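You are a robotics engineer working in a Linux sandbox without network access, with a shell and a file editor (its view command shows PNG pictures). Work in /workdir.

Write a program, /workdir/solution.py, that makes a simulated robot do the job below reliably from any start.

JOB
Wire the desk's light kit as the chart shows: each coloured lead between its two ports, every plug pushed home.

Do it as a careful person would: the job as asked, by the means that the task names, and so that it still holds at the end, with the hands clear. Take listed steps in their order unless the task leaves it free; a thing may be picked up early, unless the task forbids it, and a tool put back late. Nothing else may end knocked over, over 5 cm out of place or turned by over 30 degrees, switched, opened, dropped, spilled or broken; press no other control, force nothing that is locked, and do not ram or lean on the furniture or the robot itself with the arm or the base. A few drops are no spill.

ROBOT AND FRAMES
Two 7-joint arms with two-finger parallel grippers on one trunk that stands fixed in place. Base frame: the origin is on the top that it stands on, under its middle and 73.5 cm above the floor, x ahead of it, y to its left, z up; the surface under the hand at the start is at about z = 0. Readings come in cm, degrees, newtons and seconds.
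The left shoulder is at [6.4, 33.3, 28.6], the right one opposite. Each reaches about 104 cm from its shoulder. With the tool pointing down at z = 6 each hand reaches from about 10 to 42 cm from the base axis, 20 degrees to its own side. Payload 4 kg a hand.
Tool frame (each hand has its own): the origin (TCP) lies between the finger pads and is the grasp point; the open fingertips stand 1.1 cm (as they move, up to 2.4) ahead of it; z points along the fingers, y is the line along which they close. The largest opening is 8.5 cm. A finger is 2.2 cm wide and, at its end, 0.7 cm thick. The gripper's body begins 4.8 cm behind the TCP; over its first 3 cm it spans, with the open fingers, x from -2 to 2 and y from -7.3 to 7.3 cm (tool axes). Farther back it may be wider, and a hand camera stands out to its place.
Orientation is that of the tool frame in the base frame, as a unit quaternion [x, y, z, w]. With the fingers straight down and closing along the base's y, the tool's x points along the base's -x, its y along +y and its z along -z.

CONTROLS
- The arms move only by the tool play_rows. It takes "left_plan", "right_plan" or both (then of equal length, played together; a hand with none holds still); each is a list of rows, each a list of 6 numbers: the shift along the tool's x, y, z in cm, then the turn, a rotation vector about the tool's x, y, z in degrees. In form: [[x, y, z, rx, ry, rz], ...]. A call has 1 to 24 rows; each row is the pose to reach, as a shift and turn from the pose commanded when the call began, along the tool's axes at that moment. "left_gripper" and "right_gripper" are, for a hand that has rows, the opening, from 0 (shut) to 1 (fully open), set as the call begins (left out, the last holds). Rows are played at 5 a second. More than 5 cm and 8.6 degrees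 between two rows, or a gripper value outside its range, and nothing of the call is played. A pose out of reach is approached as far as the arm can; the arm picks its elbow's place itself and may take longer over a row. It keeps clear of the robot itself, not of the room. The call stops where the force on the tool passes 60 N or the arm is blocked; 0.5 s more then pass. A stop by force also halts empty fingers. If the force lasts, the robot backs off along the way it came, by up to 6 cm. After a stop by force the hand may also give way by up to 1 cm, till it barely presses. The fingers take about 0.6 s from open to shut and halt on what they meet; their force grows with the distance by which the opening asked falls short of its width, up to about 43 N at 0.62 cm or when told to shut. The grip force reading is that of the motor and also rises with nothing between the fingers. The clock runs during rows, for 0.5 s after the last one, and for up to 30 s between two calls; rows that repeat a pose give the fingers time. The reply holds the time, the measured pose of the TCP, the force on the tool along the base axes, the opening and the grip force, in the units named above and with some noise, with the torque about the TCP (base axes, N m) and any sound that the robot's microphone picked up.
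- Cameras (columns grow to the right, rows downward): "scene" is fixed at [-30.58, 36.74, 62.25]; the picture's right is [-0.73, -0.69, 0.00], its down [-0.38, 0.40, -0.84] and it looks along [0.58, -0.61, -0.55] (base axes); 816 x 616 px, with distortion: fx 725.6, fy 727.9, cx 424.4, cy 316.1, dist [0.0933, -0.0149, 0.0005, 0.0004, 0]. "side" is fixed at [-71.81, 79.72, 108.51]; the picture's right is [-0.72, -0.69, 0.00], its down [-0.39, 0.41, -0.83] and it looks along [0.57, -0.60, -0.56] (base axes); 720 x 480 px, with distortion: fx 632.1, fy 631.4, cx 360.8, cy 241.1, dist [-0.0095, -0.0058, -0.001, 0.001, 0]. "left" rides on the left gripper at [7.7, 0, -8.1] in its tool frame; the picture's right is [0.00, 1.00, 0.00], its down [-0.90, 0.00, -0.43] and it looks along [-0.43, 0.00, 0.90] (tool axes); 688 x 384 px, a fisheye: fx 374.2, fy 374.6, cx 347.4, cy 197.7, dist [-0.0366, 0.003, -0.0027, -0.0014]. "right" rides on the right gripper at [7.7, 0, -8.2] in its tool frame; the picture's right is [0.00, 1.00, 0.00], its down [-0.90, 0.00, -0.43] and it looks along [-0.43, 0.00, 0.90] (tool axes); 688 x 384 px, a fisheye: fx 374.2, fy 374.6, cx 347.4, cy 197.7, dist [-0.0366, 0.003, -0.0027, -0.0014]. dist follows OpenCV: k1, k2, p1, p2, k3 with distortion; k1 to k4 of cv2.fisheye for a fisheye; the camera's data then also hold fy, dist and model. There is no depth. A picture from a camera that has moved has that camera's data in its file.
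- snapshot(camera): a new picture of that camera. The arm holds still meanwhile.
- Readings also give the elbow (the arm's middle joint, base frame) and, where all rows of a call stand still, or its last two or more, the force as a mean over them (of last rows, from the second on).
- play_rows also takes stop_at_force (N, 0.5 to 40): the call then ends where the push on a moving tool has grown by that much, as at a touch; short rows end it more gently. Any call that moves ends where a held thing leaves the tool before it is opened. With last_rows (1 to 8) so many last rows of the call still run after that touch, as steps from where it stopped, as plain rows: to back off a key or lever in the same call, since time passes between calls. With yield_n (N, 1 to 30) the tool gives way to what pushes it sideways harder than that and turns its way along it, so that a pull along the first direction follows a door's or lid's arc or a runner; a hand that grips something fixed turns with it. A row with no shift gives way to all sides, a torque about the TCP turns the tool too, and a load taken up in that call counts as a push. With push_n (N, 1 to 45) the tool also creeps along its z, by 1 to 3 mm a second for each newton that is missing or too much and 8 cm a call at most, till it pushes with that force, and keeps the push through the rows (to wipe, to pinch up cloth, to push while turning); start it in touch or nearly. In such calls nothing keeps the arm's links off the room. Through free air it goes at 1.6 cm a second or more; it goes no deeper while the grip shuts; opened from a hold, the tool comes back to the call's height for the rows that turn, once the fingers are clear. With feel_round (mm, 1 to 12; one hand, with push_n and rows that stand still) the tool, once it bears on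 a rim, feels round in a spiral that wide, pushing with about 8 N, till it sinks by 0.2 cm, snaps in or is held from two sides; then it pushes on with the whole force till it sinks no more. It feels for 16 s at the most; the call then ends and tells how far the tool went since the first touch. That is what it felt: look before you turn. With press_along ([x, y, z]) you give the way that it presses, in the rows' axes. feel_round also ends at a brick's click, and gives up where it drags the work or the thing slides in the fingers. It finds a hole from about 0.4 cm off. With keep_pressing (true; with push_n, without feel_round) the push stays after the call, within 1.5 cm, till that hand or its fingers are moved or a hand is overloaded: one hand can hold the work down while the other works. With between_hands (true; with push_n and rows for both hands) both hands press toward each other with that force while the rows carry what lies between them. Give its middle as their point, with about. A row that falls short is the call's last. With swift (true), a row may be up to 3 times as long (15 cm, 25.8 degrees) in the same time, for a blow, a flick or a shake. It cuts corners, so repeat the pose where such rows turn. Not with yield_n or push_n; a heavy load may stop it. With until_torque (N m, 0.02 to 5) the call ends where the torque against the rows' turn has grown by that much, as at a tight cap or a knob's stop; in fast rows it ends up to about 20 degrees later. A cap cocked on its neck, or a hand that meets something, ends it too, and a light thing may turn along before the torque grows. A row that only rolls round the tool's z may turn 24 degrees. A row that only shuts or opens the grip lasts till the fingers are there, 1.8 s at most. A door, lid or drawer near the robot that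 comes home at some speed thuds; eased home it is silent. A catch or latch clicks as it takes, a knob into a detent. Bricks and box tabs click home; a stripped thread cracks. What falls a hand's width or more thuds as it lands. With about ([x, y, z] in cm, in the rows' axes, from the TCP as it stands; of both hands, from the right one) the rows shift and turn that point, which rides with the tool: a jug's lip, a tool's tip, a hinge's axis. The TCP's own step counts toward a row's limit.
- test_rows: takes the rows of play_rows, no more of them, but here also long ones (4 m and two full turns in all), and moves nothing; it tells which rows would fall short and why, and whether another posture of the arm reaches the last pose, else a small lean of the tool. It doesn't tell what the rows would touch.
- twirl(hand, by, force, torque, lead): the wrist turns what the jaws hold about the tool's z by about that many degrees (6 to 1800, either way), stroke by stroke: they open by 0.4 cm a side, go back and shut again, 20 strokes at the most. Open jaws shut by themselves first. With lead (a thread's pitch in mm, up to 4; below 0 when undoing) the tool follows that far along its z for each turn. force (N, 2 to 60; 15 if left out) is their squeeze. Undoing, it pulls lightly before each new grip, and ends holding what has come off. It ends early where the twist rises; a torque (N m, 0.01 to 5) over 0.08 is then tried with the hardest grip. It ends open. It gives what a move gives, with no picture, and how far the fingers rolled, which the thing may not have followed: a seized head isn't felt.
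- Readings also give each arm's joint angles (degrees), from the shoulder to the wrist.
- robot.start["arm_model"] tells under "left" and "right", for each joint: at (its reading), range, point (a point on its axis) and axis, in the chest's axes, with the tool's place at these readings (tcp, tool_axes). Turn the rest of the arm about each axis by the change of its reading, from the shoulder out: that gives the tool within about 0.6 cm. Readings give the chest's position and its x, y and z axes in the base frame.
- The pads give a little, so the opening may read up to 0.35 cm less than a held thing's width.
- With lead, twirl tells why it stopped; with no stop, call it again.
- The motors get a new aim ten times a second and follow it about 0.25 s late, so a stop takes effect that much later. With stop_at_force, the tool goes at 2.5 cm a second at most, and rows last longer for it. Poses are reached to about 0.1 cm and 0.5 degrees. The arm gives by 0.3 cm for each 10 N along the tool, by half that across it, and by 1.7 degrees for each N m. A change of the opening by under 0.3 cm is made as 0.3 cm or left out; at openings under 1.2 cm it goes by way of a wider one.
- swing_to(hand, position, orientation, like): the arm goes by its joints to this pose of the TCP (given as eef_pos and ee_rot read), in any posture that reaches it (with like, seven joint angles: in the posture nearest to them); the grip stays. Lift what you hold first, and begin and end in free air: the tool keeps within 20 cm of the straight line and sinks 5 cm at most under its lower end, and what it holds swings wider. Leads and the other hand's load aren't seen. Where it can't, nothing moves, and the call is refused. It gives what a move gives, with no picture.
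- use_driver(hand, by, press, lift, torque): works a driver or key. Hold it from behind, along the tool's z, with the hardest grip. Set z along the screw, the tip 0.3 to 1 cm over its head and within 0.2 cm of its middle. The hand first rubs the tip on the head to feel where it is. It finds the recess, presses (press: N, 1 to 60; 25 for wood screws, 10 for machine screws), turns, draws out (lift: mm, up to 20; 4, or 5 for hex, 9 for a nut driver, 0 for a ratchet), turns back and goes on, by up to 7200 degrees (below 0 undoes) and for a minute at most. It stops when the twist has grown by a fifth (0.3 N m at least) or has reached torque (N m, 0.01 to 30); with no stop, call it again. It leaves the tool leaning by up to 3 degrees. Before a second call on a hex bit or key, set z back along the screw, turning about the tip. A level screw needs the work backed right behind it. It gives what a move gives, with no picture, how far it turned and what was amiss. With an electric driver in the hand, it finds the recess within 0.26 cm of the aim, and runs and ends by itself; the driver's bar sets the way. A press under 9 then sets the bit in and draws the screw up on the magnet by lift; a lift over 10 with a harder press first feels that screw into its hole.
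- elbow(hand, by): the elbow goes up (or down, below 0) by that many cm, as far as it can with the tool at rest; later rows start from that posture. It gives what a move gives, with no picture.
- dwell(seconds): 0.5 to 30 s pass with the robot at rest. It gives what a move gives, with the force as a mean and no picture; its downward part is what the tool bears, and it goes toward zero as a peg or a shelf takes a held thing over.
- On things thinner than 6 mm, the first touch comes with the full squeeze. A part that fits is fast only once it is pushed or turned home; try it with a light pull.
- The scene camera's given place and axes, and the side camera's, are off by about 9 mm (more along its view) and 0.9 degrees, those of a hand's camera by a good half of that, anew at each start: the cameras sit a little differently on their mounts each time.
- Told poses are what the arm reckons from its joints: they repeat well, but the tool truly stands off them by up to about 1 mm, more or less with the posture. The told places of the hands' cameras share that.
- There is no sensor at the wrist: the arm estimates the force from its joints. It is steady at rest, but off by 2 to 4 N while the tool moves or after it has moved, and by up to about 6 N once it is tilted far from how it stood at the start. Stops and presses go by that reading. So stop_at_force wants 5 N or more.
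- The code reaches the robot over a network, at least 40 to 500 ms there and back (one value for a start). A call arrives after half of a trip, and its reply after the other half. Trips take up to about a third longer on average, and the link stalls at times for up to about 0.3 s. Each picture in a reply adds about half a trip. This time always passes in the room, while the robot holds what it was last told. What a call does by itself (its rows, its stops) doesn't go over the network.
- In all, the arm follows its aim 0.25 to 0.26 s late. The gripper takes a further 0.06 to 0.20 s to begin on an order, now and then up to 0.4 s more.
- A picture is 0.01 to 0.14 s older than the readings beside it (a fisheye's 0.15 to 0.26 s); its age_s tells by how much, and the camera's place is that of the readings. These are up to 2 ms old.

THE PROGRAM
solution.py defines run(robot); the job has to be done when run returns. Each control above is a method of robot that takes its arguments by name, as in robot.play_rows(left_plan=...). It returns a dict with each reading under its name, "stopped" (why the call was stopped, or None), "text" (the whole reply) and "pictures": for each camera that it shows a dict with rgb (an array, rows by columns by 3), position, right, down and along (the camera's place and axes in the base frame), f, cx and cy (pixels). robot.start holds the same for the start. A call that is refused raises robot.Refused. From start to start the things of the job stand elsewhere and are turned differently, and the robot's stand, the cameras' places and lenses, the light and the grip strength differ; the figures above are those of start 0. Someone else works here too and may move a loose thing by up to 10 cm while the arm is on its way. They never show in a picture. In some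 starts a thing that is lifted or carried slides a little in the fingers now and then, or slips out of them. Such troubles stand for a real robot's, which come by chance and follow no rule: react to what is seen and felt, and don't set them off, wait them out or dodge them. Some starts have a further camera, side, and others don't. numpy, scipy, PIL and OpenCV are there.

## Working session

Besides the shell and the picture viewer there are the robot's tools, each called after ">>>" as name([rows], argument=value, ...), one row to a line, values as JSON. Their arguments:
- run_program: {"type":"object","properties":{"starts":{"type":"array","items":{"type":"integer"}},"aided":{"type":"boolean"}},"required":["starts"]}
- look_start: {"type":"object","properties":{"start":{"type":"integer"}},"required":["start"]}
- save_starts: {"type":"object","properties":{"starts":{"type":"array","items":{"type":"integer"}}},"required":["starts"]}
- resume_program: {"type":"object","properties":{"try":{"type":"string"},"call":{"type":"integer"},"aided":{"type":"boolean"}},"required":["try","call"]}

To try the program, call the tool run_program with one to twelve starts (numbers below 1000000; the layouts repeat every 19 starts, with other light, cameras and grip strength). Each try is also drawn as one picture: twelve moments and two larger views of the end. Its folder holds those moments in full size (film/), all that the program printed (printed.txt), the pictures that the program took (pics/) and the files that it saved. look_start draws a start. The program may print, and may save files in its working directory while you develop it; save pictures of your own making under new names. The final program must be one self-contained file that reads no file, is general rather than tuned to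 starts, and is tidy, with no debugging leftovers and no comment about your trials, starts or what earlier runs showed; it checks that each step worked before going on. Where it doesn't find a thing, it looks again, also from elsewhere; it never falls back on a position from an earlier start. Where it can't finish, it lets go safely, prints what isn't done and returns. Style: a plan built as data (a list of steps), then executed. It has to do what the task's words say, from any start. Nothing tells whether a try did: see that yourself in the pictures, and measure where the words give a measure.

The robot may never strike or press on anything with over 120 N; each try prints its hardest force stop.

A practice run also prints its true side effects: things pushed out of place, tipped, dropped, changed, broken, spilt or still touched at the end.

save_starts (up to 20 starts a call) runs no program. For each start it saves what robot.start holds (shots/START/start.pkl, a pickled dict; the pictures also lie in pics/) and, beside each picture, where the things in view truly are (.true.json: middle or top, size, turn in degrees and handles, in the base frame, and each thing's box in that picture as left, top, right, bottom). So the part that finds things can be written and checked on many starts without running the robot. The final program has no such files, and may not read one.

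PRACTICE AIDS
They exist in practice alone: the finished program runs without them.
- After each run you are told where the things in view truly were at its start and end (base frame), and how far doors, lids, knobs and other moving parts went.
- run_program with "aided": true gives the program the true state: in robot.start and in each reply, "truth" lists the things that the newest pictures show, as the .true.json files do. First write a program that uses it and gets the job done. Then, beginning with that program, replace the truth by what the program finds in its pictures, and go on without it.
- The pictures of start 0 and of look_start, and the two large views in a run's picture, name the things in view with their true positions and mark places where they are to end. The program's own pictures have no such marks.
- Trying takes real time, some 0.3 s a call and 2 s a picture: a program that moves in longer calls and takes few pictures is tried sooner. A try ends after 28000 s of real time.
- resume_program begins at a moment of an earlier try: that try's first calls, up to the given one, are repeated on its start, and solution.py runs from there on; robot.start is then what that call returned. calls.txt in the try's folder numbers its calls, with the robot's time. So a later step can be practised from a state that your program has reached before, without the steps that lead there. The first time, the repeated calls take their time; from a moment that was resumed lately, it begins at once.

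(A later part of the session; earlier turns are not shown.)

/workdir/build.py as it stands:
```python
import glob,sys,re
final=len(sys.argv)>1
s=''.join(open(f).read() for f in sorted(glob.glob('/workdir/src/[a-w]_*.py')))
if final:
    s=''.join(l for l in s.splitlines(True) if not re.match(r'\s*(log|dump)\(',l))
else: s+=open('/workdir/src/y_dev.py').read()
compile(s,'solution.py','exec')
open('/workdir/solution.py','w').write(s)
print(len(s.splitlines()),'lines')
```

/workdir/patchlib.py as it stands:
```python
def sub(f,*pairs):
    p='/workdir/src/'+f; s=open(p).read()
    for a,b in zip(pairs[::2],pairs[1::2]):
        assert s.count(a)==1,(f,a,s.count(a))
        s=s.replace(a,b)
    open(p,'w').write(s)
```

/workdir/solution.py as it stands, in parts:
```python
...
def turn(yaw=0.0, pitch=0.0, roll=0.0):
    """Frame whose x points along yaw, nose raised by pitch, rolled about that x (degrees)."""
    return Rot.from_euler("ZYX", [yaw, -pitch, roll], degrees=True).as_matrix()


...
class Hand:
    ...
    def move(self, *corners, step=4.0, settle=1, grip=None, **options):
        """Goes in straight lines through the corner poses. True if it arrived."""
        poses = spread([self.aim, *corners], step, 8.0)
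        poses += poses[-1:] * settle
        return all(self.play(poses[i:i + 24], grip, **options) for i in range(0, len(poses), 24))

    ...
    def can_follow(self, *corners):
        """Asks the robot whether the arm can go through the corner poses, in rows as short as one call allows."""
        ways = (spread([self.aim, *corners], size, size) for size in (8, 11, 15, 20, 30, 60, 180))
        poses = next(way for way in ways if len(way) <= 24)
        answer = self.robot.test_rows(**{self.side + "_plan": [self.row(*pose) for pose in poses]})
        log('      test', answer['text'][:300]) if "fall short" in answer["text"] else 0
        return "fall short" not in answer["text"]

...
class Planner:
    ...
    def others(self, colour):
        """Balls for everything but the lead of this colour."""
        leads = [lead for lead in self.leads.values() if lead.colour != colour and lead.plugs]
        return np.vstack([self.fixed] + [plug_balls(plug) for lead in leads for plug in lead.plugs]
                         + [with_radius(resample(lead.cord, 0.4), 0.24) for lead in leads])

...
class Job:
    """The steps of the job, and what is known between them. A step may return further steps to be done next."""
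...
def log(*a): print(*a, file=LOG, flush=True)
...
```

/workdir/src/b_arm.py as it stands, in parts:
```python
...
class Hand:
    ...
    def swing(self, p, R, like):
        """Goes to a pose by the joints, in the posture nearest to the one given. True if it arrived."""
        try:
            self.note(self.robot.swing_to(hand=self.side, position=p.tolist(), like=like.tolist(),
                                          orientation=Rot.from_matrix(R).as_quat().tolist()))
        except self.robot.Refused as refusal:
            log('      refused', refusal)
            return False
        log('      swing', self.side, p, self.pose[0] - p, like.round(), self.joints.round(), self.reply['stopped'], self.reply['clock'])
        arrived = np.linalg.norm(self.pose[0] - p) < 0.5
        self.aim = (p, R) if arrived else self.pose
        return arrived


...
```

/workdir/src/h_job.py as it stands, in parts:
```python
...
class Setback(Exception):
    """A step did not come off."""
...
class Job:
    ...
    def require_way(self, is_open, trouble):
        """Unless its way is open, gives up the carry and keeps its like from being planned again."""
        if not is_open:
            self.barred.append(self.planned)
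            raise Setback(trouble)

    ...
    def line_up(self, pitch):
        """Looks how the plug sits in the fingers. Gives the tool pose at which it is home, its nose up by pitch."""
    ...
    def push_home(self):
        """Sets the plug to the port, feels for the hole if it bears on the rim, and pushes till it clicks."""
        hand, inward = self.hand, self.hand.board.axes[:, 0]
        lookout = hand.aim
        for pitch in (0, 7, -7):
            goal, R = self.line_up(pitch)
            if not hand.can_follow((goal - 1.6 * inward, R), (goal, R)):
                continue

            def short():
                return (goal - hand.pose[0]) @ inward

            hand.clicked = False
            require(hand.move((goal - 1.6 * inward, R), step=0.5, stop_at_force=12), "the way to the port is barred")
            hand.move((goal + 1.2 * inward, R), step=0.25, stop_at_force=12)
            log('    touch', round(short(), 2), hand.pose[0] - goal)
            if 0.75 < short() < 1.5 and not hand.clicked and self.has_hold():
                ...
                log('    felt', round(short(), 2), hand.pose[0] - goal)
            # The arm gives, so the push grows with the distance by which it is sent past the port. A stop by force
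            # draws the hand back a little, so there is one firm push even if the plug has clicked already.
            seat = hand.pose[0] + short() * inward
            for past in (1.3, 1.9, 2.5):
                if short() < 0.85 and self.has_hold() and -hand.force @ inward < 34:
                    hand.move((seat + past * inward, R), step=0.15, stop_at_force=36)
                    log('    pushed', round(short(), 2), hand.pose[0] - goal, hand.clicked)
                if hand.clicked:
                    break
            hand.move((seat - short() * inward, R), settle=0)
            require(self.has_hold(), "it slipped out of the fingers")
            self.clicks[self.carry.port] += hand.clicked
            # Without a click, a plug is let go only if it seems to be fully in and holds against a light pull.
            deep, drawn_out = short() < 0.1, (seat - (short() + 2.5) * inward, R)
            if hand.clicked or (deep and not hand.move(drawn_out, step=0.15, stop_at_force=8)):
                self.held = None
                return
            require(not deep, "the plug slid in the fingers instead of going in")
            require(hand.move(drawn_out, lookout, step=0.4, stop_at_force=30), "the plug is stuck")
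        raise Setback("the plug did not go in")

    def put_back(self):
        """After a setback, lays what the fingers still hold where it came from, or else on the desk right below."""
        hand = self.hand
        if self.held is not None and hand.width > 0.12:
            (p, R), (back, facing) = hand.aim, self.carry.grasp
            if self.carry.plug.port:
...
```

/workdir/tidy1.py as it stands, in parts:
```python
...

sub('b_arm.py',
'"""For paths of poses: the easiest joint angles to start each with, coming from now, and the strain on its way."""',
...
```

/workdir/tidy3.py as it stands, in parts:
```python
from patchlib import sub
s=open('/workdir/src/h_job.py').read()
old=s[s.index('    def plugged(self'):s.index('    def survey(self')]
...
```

```bash
cd /workdir; tail -32 runs/025_start13/solution.py; python - <<'E'
from patchlib import sub
sub('h_job.py',
'''        lookout = hand.aim
        for pitch in (0, 7, -7):
            goal, R = self.line_up(pitch)
            if not hand.can_follow((goal - 1.6 * inward, R), (goal, R)):
                continue
''','''        lookout, pitch = hand.aim, 0
        for _ in range(3):
            goal, R = self.line_up(pitch)
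            self.require_way(hand.can_follow((goal - 1.6 * inward, R), (goal, R)), "the arm can't bring it to the port")
''',
'''                if hand.clicked:
                    break
            hand.move((seat - short() * inward, R), settle=0)
''','''                if hand.clicked:
                    break
            rise = hand.pose[0][2] - goal[2]
            hand.move((seat - short() * inward, R), settle=0)
''',
'''"the plug is stuck")
        raise Setback("the plug did not go in")
''','''"the plug is stuck")
            # A plug that hangs nose down in the fingers lifts the hand when its tip finds the hole, and the reverse.
            if abs(rise) < 0.15:
                break
            pitch += 7 * np.sign(rise)
            log('    RETRY', round(rise, 2), pitch)
        raise Setback("the plug did not go in")
''')
E
python build.py; sed -n '/def push_home/,/def put_back/p' solution.py | cut -c1-130
```

```text
LOG = open("log.txt", "w")
SHOTS = []
np.set_printoptions(suppress=True, precision=2, linewidth=220)
def log(*a): print(*a, file=LOG, flush=True)
def dump(hand, reply):
    import inspect
    tag = inspect.stack()[2].function
    pic = dict(reply["pictures"][hand.side]); pic["rgb"] = cv2.imencode(".png", pic["rgb"])[1]
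    T = reply.get("truth"); T = T["things"] if isinstance(T, dict) else T
    s = dict(tag=tag, side=hand.side, pic=pic, pose=hand.pose, width=hand.width, truth=T, q=hand.joints, mount=hand.mount, mat=np.tile(np.median(hand.mat_colours, 0), (3000, 1)).astype(np.float16) if len(hand.mat_colours) else hand.mat_colours,
             board=hand.board and (hand.board.x, hand.board.y, hand.board.yaw))
    with open("shots.stream", "ab") as f: pickle.dump(s, f)
    SHOTS.append(0)
    log("    SHOT", len(SHOTS) - 1, tag, [(t["name"][:3], t["centre"], round((t["yaw"] + 270) % 360 - 180), t["tilt"]) for t in T or [] if "plug" in t["name"]] if tag not in ("view_ports", "seek_board") else "")
_run = run
def run(robot):
    try: _run(robot)
    except BaseException:
        log(traceback.format_exc()); raise

_rng = np.random.default_rng(int.from_bytes(os.urandom(4), 'little'))
_aim, _done = Job.take_aim, set()
def take_aim(self):
    _aim(self)
    c = self.carry
    if c.port and c.port not in _done and not c.plug.port and (c.plug.colour == 'black' or _rng.random() < 0.4):
        _done.add(c.port)
        pitch = _rng.choice([-17, -15, -13, 14]); old = c.plug
        plug = replace(old, centre=old.centre + UP * 0.3, axes=turn(old.yaw, pitch))
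        log('FAULT tilt', pitch)
        c.plug, c.grasp = plug, carried(c.grasp, (old.centre, old.axes), (plug.centre, plug.axes))
Job.take_aim = take_aim
1697 lines
    def push_home(self):
        """Sets the plug to the port, feels for the hole if it bears on the rim, and pushes till it clicks."""
        hand, inward = self.hand, self.hand.board.axes[:, 0]
        lookout, pitch = hand.aim, 0
        for _ in range(3):
            goal, R = self.line_up(pitch)
            self.require_way(hand.can_follow((goal - 1.6 * inward, R), (goal, R)), "the arm can't bring it to the port")

            def short():
                return (goal - hand.pose[0]) @ inward

            hand.clicked = False
            require(hand.move((goal - 1.6 * inward, R), step=0.5, stop_at_force=12), "the way to the port is barred")
            hand.move((goal + 1.2 * inward, R), step=0.25, stop_at_force=12)
            log('    touch', round(short(), 2), hand.pose[0] - goal)
            if 0.75 < short() < 1.5 and not hand.clicked and self.has_hold():
                hand.play([hand.aim] * 5, push_n=25, feel_round=4, press_along=(inward @ R).tolist())
                log('    felt', round(short(), 2), hand.pose[0] - goal)
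            # The arm gives, so the push grows with the distance by which it is sent past the port. A stop by force
            # draws the hand back a little, so there is one firm push even if the plug has clicked already.
            seat = hand.pose[0] + short() * inward
            for past in (1.3, 1.9, 2.5):
                if short() < 0.85 and self.has_hold() and -hand.force @ inward < 34:
                    hand.move((seat + past * inward, R), step=0.15, stop_at_force=36)
                    log('    pushed', round(short(), 2), hand.pose[0] - goal, hand.clicked)
                if hand.clicked:
                    break
            rise = hand.pose[0][2] - goal[2]
            hand.move((seat - short() * inward, R), settle=0)
            require(self.has_hold(), "it slipped out of the fingers")
            self.clicks[self.carry.port] += hand.clicked
            # Without a click, a plug is let go only if it seems to be fully in and holds against a light pull.
            deep, drawn_out = short() < 0.1, (seat - (short() + 2.5) * inward, R)
            if hand.clicked or (deep and not hand.move(drawn_out, step=0.15, stop_at_force=8)):
                self.held = None
                return
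            require(not deep, "the plug slid in the fingers instead of going in")
            require(hand.move(drawn_out, lookout, step=0.4, stop_at_force=30), "the plug is stuck")
            # A plug that hangs nose down in the fingers lifts the hand when its tip finds the hole, and the reverse.
            if abs(rise) < 0.15:
                break
            pitch += 7 * np.sign(rise)
            log('    RETRY', round(rise, 2), pitch)
        raise Setback("the plug did not go in")

    def put_back(self):
```

```bash
cd /workdir; cat >> solution.py <<'E'

_rng = np.random.default_rng(int.from_bytes(os.urandom(4), 'little'))
_pinch, _done = Job.pinch, set()
def pinch(self):
    _pinch(self)
    c = self.carry
    if c.port and c.port not in _done and not c.plug.port:
        _done.add(c.port)
        pitch = _rng.choice([-12, -9, -6, 6, 9, 12])
        log('FAULT real nose up by', -pitch)
        self.held = replace(self.held, axes=self.held.axes @ turn(0, pitch))
Job.pinch = pinch
E
```

```text
(no output)
```

>>> run_program(starts=[2,3,13,9], aided=true)

```text
start 2: the program ran to its end; ended at 817 s after 383 calls; force stops 0; side effects: none; picture: runs/036_start2/film.png
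truly, at the start (base frame, cm): black lead middle [27.3, 5.8, 0.3]; black plug middle [29.4, 18.1, 0.6], turned -14.0 degrees; black plug middle [30.6, -6.2, 0.6], turned -160.0 degrees; red lead middle [11.0, -6.7, 0.4]; red plug middle [11.2, 5.8, 0.7], turned -5.0 degrees; red plug middle [16.3, -18.0, 0.7], turned -150.0 degrees; yellow lead middle [13.4, -20.1, 0.3]; yellow plug middle [18.4, -8.7, 0.7], turned -28.0 degrees; yellow plug middle [13.7, -32.6, 0.7], turned -174.0 degrees; blue lead middle [22.2, -24.7, 0.3]; blue plug middle [24.1, -12.3, 0.7], turned -13.0 degrees; blue plug middle [25.8, -36.6, 0.7], turned -159.0 degrees; amber bulb middle [41.5, -51.3, 4.7], turned -90.0 degrees; white bulb middle [33.5, -51.3, 4.7], turned -90.0 degrees; amber bulb middle [25.5, -51.3, 4.7], turned -90.0 degrees; bulb holder middle [29.5, -51.3, 1.3], turned -90.0 degrees
truly, at the end (base frame, cm): black lead middle [23.9, 11.6, 2.6]; black plug middle [30.9, 16.0, 3.6], turned -89.0 degrees; black plug middle [31.0, 7.2, 3.6], turned -90.0 degrees; red lead middle [23.9, -2.6, 3.0]; red plug middle [31.0, 1.2, 3.7], turned -90.0 degrees; red plug middle [31.0, -6.5, 3.7], turned -90.0 degrees; yellow lead middle [24.1, -16.2, 2.8]; yellow plug middle [31.0, -11.0, 3.6], turned -89.0 degrees; yellow plug middle [31.0, -22.0, 3.7], turned -90.0 degrees; blue lead middle [24.4, -21.8, 2.6]; blue plug middle [31.0, -15.5, 3.8], turned -89.0 degrees; blue plug middle [31.0, -28.1, 3.6], turned -90.0 degrees; amber bulb middle [25.5, -51.3, 4.7], turned -90.0 degrees; white bulb middle [33.5, -51.3, 4.7], turned -90.0 degrees; white bulb middle [17.5, -51.3, 4.7], turned -90.0 degrees; amber bulb middle [41.5, -51.3, 4.7], turned -90.0 degrees
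push_home: the plug slid in the fingers instead of going in
All four leads are wired as the chart shows, with every plug home.

start 3: the program ran to its end; ended at 872 s after 399 calls; force stops 0; side effects: none; picture: runs/036_start3/film.png
truly, at the start (base frame, cm): black lead middle [13.3, -5.2, 0.3]; black plug middle [14.6, 7.2, 0.6], turned -10.0 degrees; black plug middle [17.5, -16.9, 0.6], turned -156.0 degrees; red lead middle [18.7, 8.3, 0.3]; red plug middle [20.1, 20.7, 0.7], turned -11.0 degrees; red plug middle [22.6, -3.5, 0.7], turned -157.0 degrees; yellow lead middle [11.8, -18.1, 0.4]; yellow plug middle [15.9, -6.3, 0.7], turned -24.0 degrees; yellow plug middle [13.3, -30.5, 0.7], turned -169.0 degrees; blue lead middle [26.1, -25.0, 0.3]; blue plug middle [30.1, -13.2, 0.7], turned -23.0 degrees; blue plug middle [27.6, -37.4, 0.7], turned -169.0 degrees; amber bulb middle [41.5, -51.3, 4.7], turned -90.0 degrees; white bulb middle [33.5, -51.3, 4.7], turned -90.0 degrees; end cap middle [42.5, -57.8, 1.4], turned -90.0 degrees; amber bulb middle [25.5, -51.3, 4.7], turned -90.0 degrees
truly, at the end (base frame, cm): black lead middle [23.9, 11.6, 2.8]; black plug middle [31.0, 16.0, 3.7], turned -90.0 degrees; black plug middle [30.9, 7.2, 3.6], turned -90.0 degrees; red lead middle [23.9, -2.6, 2.5]; red plug middle [31.0, 1.2, 3.6], turned -90.0 degrees; red plug middle [31.0, -6.5, 3.6], turned -90.0 degrees; yellow lead middle [24.1, -16.3, 2.9]; yellow plug middle [30.9, -11.0, 3.6], turned -90.0 degrees; yellow plug middle [31.0, -22.0, 3.8], turned -90.0 degrees; blue lead middle [24.4, -21.8, 2.9]; blue plug middle [31.0, -15.5, 3.8], turned -90.0 degrees; blue plug middle [31.0, -28.1, 3.7], turned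 -90.0 degrees; amber bulb middle [25.5, -51.3, 4.7], turned -90.0 degrees; white bulb middle [33.5, -51.3, 4.7], turned -90.0 degrees; white bulb middle [17.5, -51.3, 4.7], turned -90.0 degrees; amber bulb middle [41.5, -51.3, 4.7], turned -90.0 degrees
push_home: the plug slid in the fingers instead of going in
All four leads are wired as the chart shows, with every plug home.

start 13: the program ran to its end; ended at 844 s after 388 calls; force stops 0; side effects: none; picture: runs/036_start13/film.png
truly, at the start (base frame, cm): black lead middle [15.0, -2.2, 1.0]; black plug middle [17.3, 10.0, 0.6], turned -16.0 degrees; black plug middle [18.0, -14.3, 0.6], turned -161.0 degrees; red lead middle [18.3, 5.1, 0.3]; red plug middle [20.4, 17.7, 0.7], turned -15.0 degrees; red plug middle [21.2, -6.7, 0.7], turned -161.0 degrees; yellow lead middle [14.8, -17.8, 0.3]; yellow plug middle [14.9, -5.3, 0.7], turned -5.0 degrees; yellow plug middle [20.1, -29.2, 0.7], turned -151.0 degrees; blue lead middle [25.4, -22.5, 0.3]; blue plug middle [30.1, -10.9, 0.7], turned -27.0 degrees; blue plug middle [26.1, -35.0, 0.7], turned -172.0 degrees; white bulb middle [33.5, -51.3, 4.7], turned -90.0 degrees; amber bulb middle [41.5, -51.3, 4.7], turned -90.0 degrees; amber bulb middle [25.5, -51.3, 4.7], turned -90.0 degrees; castor socket middle [33.0, 25.0, 2.0], turned -90.0 degrees
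truly, at the end (base frame, cm): black lead middle [23.8, 11.6, 3.1]; black plug middle [30.9, 16.0, 3.5], turned -90.0 degrees; black plug middle [31.0, 7.2, 3.6], turned -90.0 degrees; red lead middle [23.9, -3.7, 3.2]; red plug middle [31.0, 1.2, 3.7], turned -90.0 degrees; red plug middle [31.0, -6.5, 3.8], turned -90.0 degrees; yellow lead middle [24.1, -16.5, 3.1]; yellow plug middle [31.0, -11.0, 3.7], turned -89.0 degrees; yellow plug middle [31.0, -22.0, 3.7], turned -90.0 degrees; blue lead middle [24.3, -21.9, 2.8]; blue plug middle [31.0, -15.5, 3.7], turned -90.0 degrees; blue plug middle [31.0, -28.1, 3.6], turned -90.0 degrees; amber bulb middle [25.5, -51.3, 4.7], turned -90.0 degrees; white bulb middle [33.5, -51.3, 4.7], turned -90.0 degrees; white bulb middle [17.5, -51.3, 4.7], turned -90.0 degrees; amber bulb middle [41.5, -51.3, 4.7], turned -90.0 degrees
push_home: the plug did not go in
push_home: the plug did not go in
All four leads are wired as the chart shows, with every plug home.

start 9: the program ran to its end; ended at 1003 s after 421 calls; force stops 0; side effects: none; picture: runs/036_start9/film.png
truly, at the start (base frame, cm): black lead middle [26.5, 5.6, 0.3]; black plug middle [28.5, 17.9, 0.6], turned -14.0 degrees; black plug middle [30.0, -6.4, 0.6], turned -159.0 degrees; red lead middle [12.4, -1.4, 0.3]; red plug middle [13.6, 11.0, 0.7], turned -10.0 degrees; red plug middle [16.5, -13.2, 0.7], turned -157.0 degrees; yellow lead middle [12.5, -16.1, 0.4]; yellow plug middle [14.8, -3.9, 0.7], turned -16.0 degrees; yellow plug middle [15.9, -28.1, 0.7], turned -160.0 degrees; blue lead middle [26.0, -25.0, 0.3]; blue plug middle [29.4, -13.0, 0.7], turned -20.0 degrees; blue plug middle [28.1, -37.3, 0.7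], turned -166.0 degrees; amber bulb middle [41.5, -51.3, 4.7], turned -90.0 degrees; white bulb middle [33.5, -51.3, 4.7], turned -90.0 degrees; amber bulb middle [25.5, -51.3, 4.7], turned -90.0 degrees; bulb holder middle [29.5, -51.3, 1.3], turned -90.0 degrees
truly, at the end (base frame, cm): black lead middle [23.9, 11.6, 2.8]; black plug middle [31.0, 16.0, 3.7], turned -90.0 degrees; black plug middle [31.0, 7.2, 3.6], turned -90.0 degrees; red lead middle [23.9, -2.6, 3.0]; red plug middle [31.0, 1.2, 3.7], turned -90.0 degrees; red plug middle [31.0, -6.5, 3.6], turned -90.0 degrees; yellow lead middle [24.0, -16.3, 2.7]; yellow plug middle [31.0, -11.0, 3.6], turned -90.0 degrees; yellow plug middle [30.8, -22.0, 3.7], turned -91.0 degrees; blue lead middle [24.3, -21.8, 2.7]; blue plug middle [31.0, -15.5, 3.6], turned -89.0 degrees; blue plug middle [31.0, -28.1, 3.7], turned -90.0 degrees; amber bulb middle [25.5, -51.3, 4.7], turned -90.0 degrees; white bulb middle [33.5, -51.3, 4.7], turned -90.0 degrees; white bulb middle [17.5, -51.3, 4.7], turned -90.0 degrees; amber bulb middle [41.5, -51.3, 4.7], turned -90.0 degrees
push_home: the plug did not go in
All four leads are wired as the chart shows, with every plug home.
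```

```bash
cd /workdir; for s in 2 3 13 9; do echo == $s; grep -E "CARRY|FAULT|    touch|    felt|    pushed|RETRY|SETBACK|      test" runs/036_start$s/log.txt | awk '/CARRY/{printf "\n%s %s %s %s:", $1,$2,$3,$4; next} /FAULT/{printf " [up %s]", $NF; next} /touch/{printf " T%s", $2; next} /felt/{printf " F%s", $2; next} /pushed/{printf " P%s%s", $2, ($NF=="True"?"!":""); next} /RETRY/{printf " <%s %s>", $2,$3; next} {printf " {%s}", $0}'; echo; grep "SHOT" runs/036_start$s/log.txt | tail -1 | cut -c1-420; grep "   port " runs/036_start$s/log.txt | tail -8 | tr '\n' ';'; echo; done
```

```text
== 2

CARRY blue DIMMER B: [up -6] T0.39 P-0.06!
CARRY blue STRIP left: [up 6] T0.49 P0.37 P-0.08!
CARRY black None left:
CARRY black POWER USB: [up -9] T0.75 P0.5 P0.02 P-0.25 {SETBACK push_home the plug slid in the fingers instead of going in}
CARRY black PAD right: [up 9] T0.86 F-0.3 P-0.09!
CARRY black POWER USB: T0.4 P-0.06!
CARRY red DIMMER IN: [up -9] T0.82 F0.34 P0.43 P-0.39 P-0.41
CARRY yellow DIMMER A: [up 6] T0.45 P-0.03!
CARRY red POWER 12: [up 6] T0.65 P0.34 P-0.3 P-0.66
CARRY red POWER 12: T0.37 P-0.13!
CARRY red DIMMER IN: T0.38 P-0.07!
CARRY yellow SPOT left: [up 9] T0.58 P0.46 P0.4 P0.17 <-0.18 -7.0> T0.55 P-0.18!
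    SHOT 62 survey [('bla', [30.9, 16.0, 3.6], 1, 94), ('bla', [31.0, 7.2, 3.6], 0, 92), ('red', [31.0, 1.2, 3.7], 0, 91), ('red', [31.0, -6.5, 3.7], 0, 89), ('yel', [31.0, -11.0, 3.6], 1, 93), ('yel', [31.0, -22.0, 3.7], 0, 90), ('blu', [31.0, -15.5, 3.8], 1, 88), ('blu', [31.0, -28.1, 3.6], 0, 94)]
   port PAD 0.78 0.05 True;   port POWER USB 0.87 -0.0 True;   port POWER 12 V 0.98 -0.05 True;   port DIMMER IN 0.99 -0.09 True;   port DIMMER A 0.93 -0.08 True;   port SPOT 0.96 -0.07 True;   port DIMMER B 0.98 -0.03 True;   port STRIP 0.88 -0.03 True;
== 3

CARRY red DIMMER IN: [up -12] T0.81 F0.4 P0.48 P-0.12 P-0.39
CARRY red POWER 12: [up -9] T0.86 F0.23 P0.42 P0.05 P-0.54
CARRY red DIMMER IN: T0.34 P-0.1!
CARRY red POWER 12: T0.4 P-0.1!
CARRY blue None left:
CARRY blue STRIP left: [up 9] T0.61 P0.49 P0.42 P-0.21
CARRY blue DIMMER B: [up -6] T0.9 F0.18 P0.36 P-0.12!
CARRY blue STRIP left: T0.46 P0.02!
CARRY yellow DIMMER A: [up 12] T0.92 F-0.14 P-0.0!
CARRY yellow SPOT left: [up -6] T0.72 P-0.22!
CARRY black POWER USB: [up 12] T0.89 F-0.35 P-0.1!
CARRY black PAD right: [up -6] T0.72 P0.63 P0.01 P-0.78 {SETBACK push_home the plug slid in the fingers instead of going in}
CARRY black PAD right: T0.43 P-0.09!
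    SHOT 65 survey [('bla', [31.0, 16.0, 3.7], 0, 90), ('bla', [30.9, 7.2, 3.6], 0, 93), ('red', [31.0, 1.2, 3.6], 0, 94), ('red', [31.0, -6.5, 3.6], 0, 93), ('yel', [30.9, -11.0, 3.6], 0, 93), ('yel', [31.0, -22.0, 3.8], 0, 87), ('blu', [31.0, -15.5, 3.8], 0, 88), ('blu', [31.0, -28.1, 3.7], 0, 90)]
   port PAD 0.74 -0.1 True;   port POWER USB 0.84 0.05 True;   port POWER 12 V 0.98 -0.04 True;   port DIMMER IN 0.98 -0.06 True;   port DIMMER A 0.96 -0.04 True;   port SPOT 0.97 -0.07 True;   port DIMMER B 0.98 -0.06 True;   port STRIP 0.99 -0.1 True;
== 13

CARRY red POWER 12: [up -12] T0.73 P0.68 P0.66 {SETBACK push_home the plug did not go in}
CARRY red POWER 12: T0.38 P-0.08!
CARRY red None right:
CARRY black POWER USB: [up 12] T0.96 F0.67 P0.52 <-0.39 -7.0> T1.01 F-0.02 P0.01!
CARRY red DIMMER IN: [up -9] T0.84 F0.26 P0.45 P0.39 P0.32 <0.46 7.0> T0.4 P-0.09!
CARRY black PAD right: [up 12] T0.84 F-0.36 P-0.04!
CARRY blue STRIP left: [up 6] T0.48 P0.37 P-0.05!
CARRY blue DIMMER B: [up -9] T0.8 F0.18 P0.43 P0.39 P0.31 <0.46 7.0> T0.5 P-0.06!
CARRY yellow DIMMER A: [up -9] T0.88 F0.5 P0.49 P0.42 P0.36 <0.47 7.0> T0.35 P-0.07!
CARRY yellow SPOT left: [up -12] T0.75 P0.71 P0.63 P0.6 {SETBACK push_home the plug did not go in}
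CARRY yellow SPOT left: T0.43 P-0.06!
    SHOT 61 survey [('bla', [30.9, 16.0, 3.5], 0, 95), ('bla', [31.0, 7.2, 3.6], 0, 93), ('red', [31.0, 1.2, 3.7], 0, 90), ('red', [31.0, -6.5, 3.8], 0, 88), ('yel', [31.0, -11.0, 3.7], 1, 90), ('yel', [31.0, -22.0, 3.7], 0, 90), ('blu', [31.0, -15.5, 3.7], 0, 89), ('blu', [31.0, -28.1, 3.6], 0, 93)]
   port PAD 0.84 0.11 True;   port POWER USB 0.89 0.04 True;   port POWER 12 V 0.99 -0.05 True;   port DIMMER IN 0.98 -0.02 True;   port DIMMER A 0.96 -0.03 True;   port SPOT 0.97 -0.02 True;   port DIMMER B 0.99 -0.0 True;   port STRIP 0.94 0.02 True;
== 9

CARRY black None left:
CARRY black PAD right: [up -9] T0.66 P0.59 P0.57 P0.55 {SETBACK push_home the plug did not go in}
CARRY black POWER USB: [up 6] T0.89 F-0.2 P-0.05!
CARRY black PAD right: T0.33 P-0.11!
CARRY red POWER 12: [up -6] T0.69 P-0.11!
CARRY blue None left:
CARRY blue DIMMER B: [up 6] T0.84 F-0.18 P-0.07!
CARRY blue STRIP left: [up -6] T0.79 F0.14 P0.41 P0.33 P0.28 <0.38 7.0> T0.47 P-0.16!
CARRY yellow None left:
CARRY yellow SPOT left: [up -12] T0.82 F0.38 P0.48 P0.45 P0.41 <0.59 7.0> T0.77 F0.24 P0.34 P0.25 P0.0
CARRY yellow None left:
CARRY yellow DIMMER A: [up 12] T0.94 F0.53 P0.56 P0.53 <-0.42 -7.0> T0.96 F-0.01 P0.03!
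CARRY red DIMMER IN: [up -12] T0.76 F0.31 P0.43 P0.39 <0.58 7.0> T0.73 P0.62 P0.59 <0.16 14.0> T0.36 P-0.13!
    SHOT 67 survey [('bla', [31.0, 16.0, 3.7], 0, 90), ('bla', [31.0, 7.2, 3.6], 0, 93), ('red', [31.0, 1.2, 3.7], 0, 89), ('red', [31.0, -6.5, 3.6], 0, 92), ('yel', [31.0, -11.0, 3.6], 0, 94), ('yel', [30.8, -22.0, 3.7], -1, 89), ('blu', [31.0, -15.5, 3.6], 1, 93), ('blu', [31.0, -28.1, 3.7], 0, 91)]
   port PAD 0.74 -0.09 True;   port POWER USB 0.89 -0.01 True;   port POWER 12 V 0.96 -0.03 True;   port DIMMER IN 0.98 -0.07 True;   port DIMMER A 0.95 -0.08 True;   port SPOT 0.96 0.1 False;   port DIMMER B 0.98 -0.02 True;   port STRIP 0.98 -0.08 True;
```

```bash
cd /workdir; python - <<'E'
import glob,re
import numpy as np
tot=0
rel=[]
for f in sorted(glob.glob('runs/0[1-3]*_start*/log.txt')):
    L=open(f).read().splitlines()
    rows=[re.match(r'\s+port (.+) (-?[\d.]+) (-?[\d.]+) (True|False)$',l) for l in L]
    rows=[(m[1],float(m[2]),float(m[3]),m[4]=='True') for m in rows if m]
    if len(rows)<8: continue
    tot+=1
    last=rows[-8:]
    med=np.median([0]+[r[2] for r in last])
    if not re.search(r'runs/0(25|26|35|36)',f) and f>'runs/023':
        rel+=[r[2]-med for r in last if r[3]]
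    seen=[r for r in rows if not r[3] and r[1]>0.75 and r[2]<1]
    if seen: print(f, 'final unclicked:', [r for r in last if not r[3]], 'seen unclicked:', seen[:4])
print(tot, np.percentile(rel,[1,10,50,90,95,99]).round(2), len(rel))
E
sed -n '/def plugged/,/def survey/p' src/h_job.py; grep -h -c "" /dev/null; grep -ho "\['[^]]*snap[^]]*\]\|[a-z ]*snap[a-z ]*" runs/033_start4*/log.txt | sort | uniq -c | sort -rn | head
```

```text
runs/018_start0/log.txt final unclicked: [] seen unclicked: [('DIMMER B', 0.94, 0.36, False), ('DIMMER B', 0.95, 0.44, False)]
runs/018_start18/log.txt final unclicked: [('POWER USB', 0.91, -0.3, False), ('DIMMER A', 0.07, -2.39, False)] seen unclicked: [('POWER USB', 0.88, -0.28, False), ('POWER USB', 0.88, -0.31, False), ('POWER USB', 0.89, -0.29, False), ('POWER USB', 0.89, -0.31, False)]
runs/036_start2/log.txt final unclicked: [] seen unclicked: [('DIMMER IN', 0.95, 0.11, False), ('DIMMER IN', 0.97, 0.11, False), ('DIMMER IN', 0.98, 0.14, False), ('DIMMER IN', 0.97, 0.1, False)]
runs/036_start3/log.txt final unclicked: [] seen unclicked: [('DIMMER IN', 0.96, 0.47, False), ('POWER 12 V', 0.97, 0.52, False), ('DIMMER IN', 0.96, 0.49, False), ('POWER 12 V', 0.97, 0.5, False)]
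runs/036_start9/log.txt final unclicked: [('SPOT', 0.96, 0.1, False)] seen unclicked: [('SPOT', 0.95, 0.09, False), ('SPOT', 0.97, 0.11, False), ('SPOT', 0.97, 0.08, False), ('SPOT', 0.96, 0.1, False)]
190 [-0.05 -0.03  0.    0.03  0.04  0.07] 536
    def plugged(self, views):
        """The plugs that are seen in their ports, and whether each is home.

        One that was not heard to click has to be seen fully in. One that clicked once must not stand out farther than
        the others, which is the finer measure; if it was pushed in anew and clicked again, it need only look seated.
        """
        found = {}
        for colour, port in CONNECTIONS:
            plug, short = standing_out(views, self.hand.board, colour, port)
            log('   port', port, round(plug.quality, 2), round(short, 2), self.clicks[port] > 0)
            if plug.quality > (0.45 if self.clicks[port] else 0.75) and short < 1:
                found[plug] = short
            else:
                self.clicks[port] = 0
        limits = 0.1, min(0.25, np.median([0, *found.values()]) + 0.13), 0.25
        return [replace(plug, home=short < limits[min(self.clicks[plug.port], 2)]) for plug, short in found.items()]

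    def survey(self):
0
     86  snap  
      2  snap stopped in row 
```

```bash
cd /workdir; python - <<'E'
from patchlib import sub
sub('h_job.py',
'''        One that was not heard to click has to be seen fully in. One that clicked once must not stand out farther than
        the others, which is the finer measure; if it was pushed in anew and clicked again, it need only look seated.
''','''        The finest measure is how much farther a plug stands out than the others. Next to nothing is allowed to one that
        was not heard to click, a little to one that was; one that was pushed anew and clicked again need only look in.
''',
'''        limits = 0.1, min(0.25, np.median([0, *found.values()]) + 0.13), 0.25
''','''        usual = np.median([0, *found.values()])
        limits = min(0.1, usual + 0.06), min(0.25, usual + 0.13), 0.25
''')
sub('b_arm.py','except self.robot.Refused as refusal:','except self.robot.Refused:', "            log('      refused', refusal)\n", "            log('      refused')\n")
E
python build.py final; python unused.py; awk 'length>120{print FILENAME": "FNR": "length}' solution.py; grep -n -E "log\(|dump|open\(|pickle|truth|FAULT|import " solution.py; python -m pyflakes solution.py 2>&1 | head; diff old/solution_final_029.py solution.py; cp -r src old/src_037; cp solution.py old/solution_final_037.py; python -c "print([(n,n%19) for n in range(608,650)])"
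```

```text
1653 lines
def run
7:from collections import Counter
8:from dataclasses import dataclass, field, replace
9:from functools import cache, cached_property
10:from itertools import product
12:import cv2
13:import numpy as np
14:from scipy import ndimage
15:from scipy.optimize import least_squares
16:from scipy.spatial.transform import Rotation as Rot
python3.13: No module named pyflakes
232c232,234
<         poses = spread([self.aim, *corners], 60.0, 60.0)
---
>         """Asks the robot whether the arm can go through the corner poses, in rows as short as one call allows."""
>         ways = (spread([self.aim, *corners], size, size) for size in (8, 11, 15, 20, 30, 60, 180))
>         poses = next(way for way in ways if len(way) <= 24)
259c261
<         except self.robot.Refused as refusal:
---
>         except self.robot.Refused:
878a881,885
>     def passes_the_robot(self):
>         """Whether the hand and its camera keep off the mast and the other arm all through the turn on the way."""
>         p, R = batch(spread(self.path(self.hand.board)[3:6], 3, 15))
>         return gaps(hand_balls(p, R), self.hand.obstacles).min() > 0.3
> 
1123c1130
<                 if wanted and not any(map(carry.resembles, self.barred)):
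---
>                 if wanted and not any(map(carry.resembles, self.barred)) and carry.passes_the_robot():
1367c1374
<         self.carry, self.held, self.vain_looks = None, None, 0
---
>         self.planned, self.carry, self.held, self.vain_looks = None, None, None, 0
1419,1420c1426,1427
<         One that was not heard to click has to be seen fully in. One that clicked once must not stand out farther than
<         the others, which is the finer measure; if it was pushed in anew and clicked again, it need only look seated.
---
>         The finest measure is how much farther a plug stands out than the others. Next to nothing is allowed to one that
>         was not heard to click, a little to one that was; one that was pushed anew and clicked again need only look in.
1429c1436,1437
<         limits = 0.1, min(0.25, np.median([0, *found.values()]) + 0.13), 0.25
---
>         usual = np.median([0, *found.values()])
>         limits = min(0.1, usual + 0.06), min(0.25, usual + 0.13), 0.25
1476,1479c1484,1488
<         for self.carry in ways:
<             hover, *rest = self.carry.path(self.hand.board)
<             self.hand.grip(self.carry.opening)
<             if self.hand.travel(*hover, self.carry.posture) and self.hand.can_follow(*rest):
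---
>         for way in ways:
>             self.planned, self.carry = way, replace(way)
>             hover, *rest = way.path(self.hand.board)
>             self.hand.grip(way.opening)
>             if self.hand.travel(*hover, way.posture) and self.hand.can_follow(*rest):
1481c1490
<             self.barred.append(self.carry)
---
>             self.barred.append(way)
1483a1493,1498
>     def require_way(self, is_open, trouble):
>         """Unless its way is open, gives up the carry and keeps its like from being planned again."""
>         if not is_open:
>             self.barred.append(self.planned)
>             raise Setback(trouble)
> 
1499a1515
>         self.require_way(hand.can_follow(*carry.path(hand.board)[1:]), "the arm can't follow the corrected way")
1522,1524c1538
<         if not arrived:
<             self.barred.append(self.carry)
<             raise Setback("the lead is caught, or the arm can't go on")
---
>         self.require_way(arrived, "the lead is caught, or the arm can't go on")
1550,1551c1564,1565
<         lookout = hand.aim
<         for pitch in (0, 7, -7):
---
>         lookout, pitch = hand.aim, 0
>         for _ in range(3):
1552a1567
>             self.require_way(hand.can_follow((goal - 1.6 * inward, R), (goal, R)), "the arm can't bring it to the port")
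1569a1585
>             rise = hand.pose[0][2] - goal[2]
1579a1596,1599
>             # A plug that hangs nose down in the fingers lifts the hand when its tip finds the hole, and the reverse.
>             if abs(rise) < 0.15:
>                 break
>             pitch += 7 * np.sign(rise)
1583c1603
<         """After a setback, lays what the fingers still hold where it came from."""
---
>         """After a setback, lays what the fingers still hold where it came from, or else on the desk right below."""
1592c1612,1613
<                 hand.move((p, R), (np.r_[back[:2], high], facing), (back, facing), step=0.5, stop_at_force=12)
---
>                 if not hand.move((p, R), (np.r_[back[:2], high], facing), (back, facing), step=0.5, stop_at_force=12):
>                     hand.move((np.r_[hand.aim[0][:2], back[2]], hand.aim[1]), step=0.4, stop_at_force=7)
[(608, 0), (609, 1), (610, 2), (611, 3), (612, 4), (613, 5), (614, 6), (615, 7), (616, 8), (617, 9), (618, 10), (619, 11), (620, 12), (621, 13), (622, 14), (623, 15), (624, 16), (625, 17), (626, 18), (627, 0), (628, 1), (629, 2), (630, 3), (631, 4), (632, 5), (633, 6), (634, 7), (635, 8), (636, 9), (637, 10), (638, 11), (639, 12), (640, 13), (641, 14), (642, 15), (643, 16), (644, 17), (645, 18), (646, 0), (647, 1), (648, 2), (649, 3)]
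```

```bash
cd /workdir; python - <<'E'
from patchlib import sub
sub('h_job.py',
'''        The finest measure is how much farther a plug stands out than the others. Next to nothing is allowed to one that
        was not heard to click, a little to one that was; one that was pushed anew and clicked again need only look in.
''','''        The finest measure is how much farther a plug stands out than the others. One that was not heard to click is
        allowed next to nothing, and one that was a little. If it was pushed in anew and clicked again, it need only
        look seated.
''')
E
python build.py final; awk 'length>120' solution.py | wc -l; rm -r old/src_037; cp -r src old/src_037; cp solution.py old/solution_final_037.py
```

```text
1654 lines
0
```

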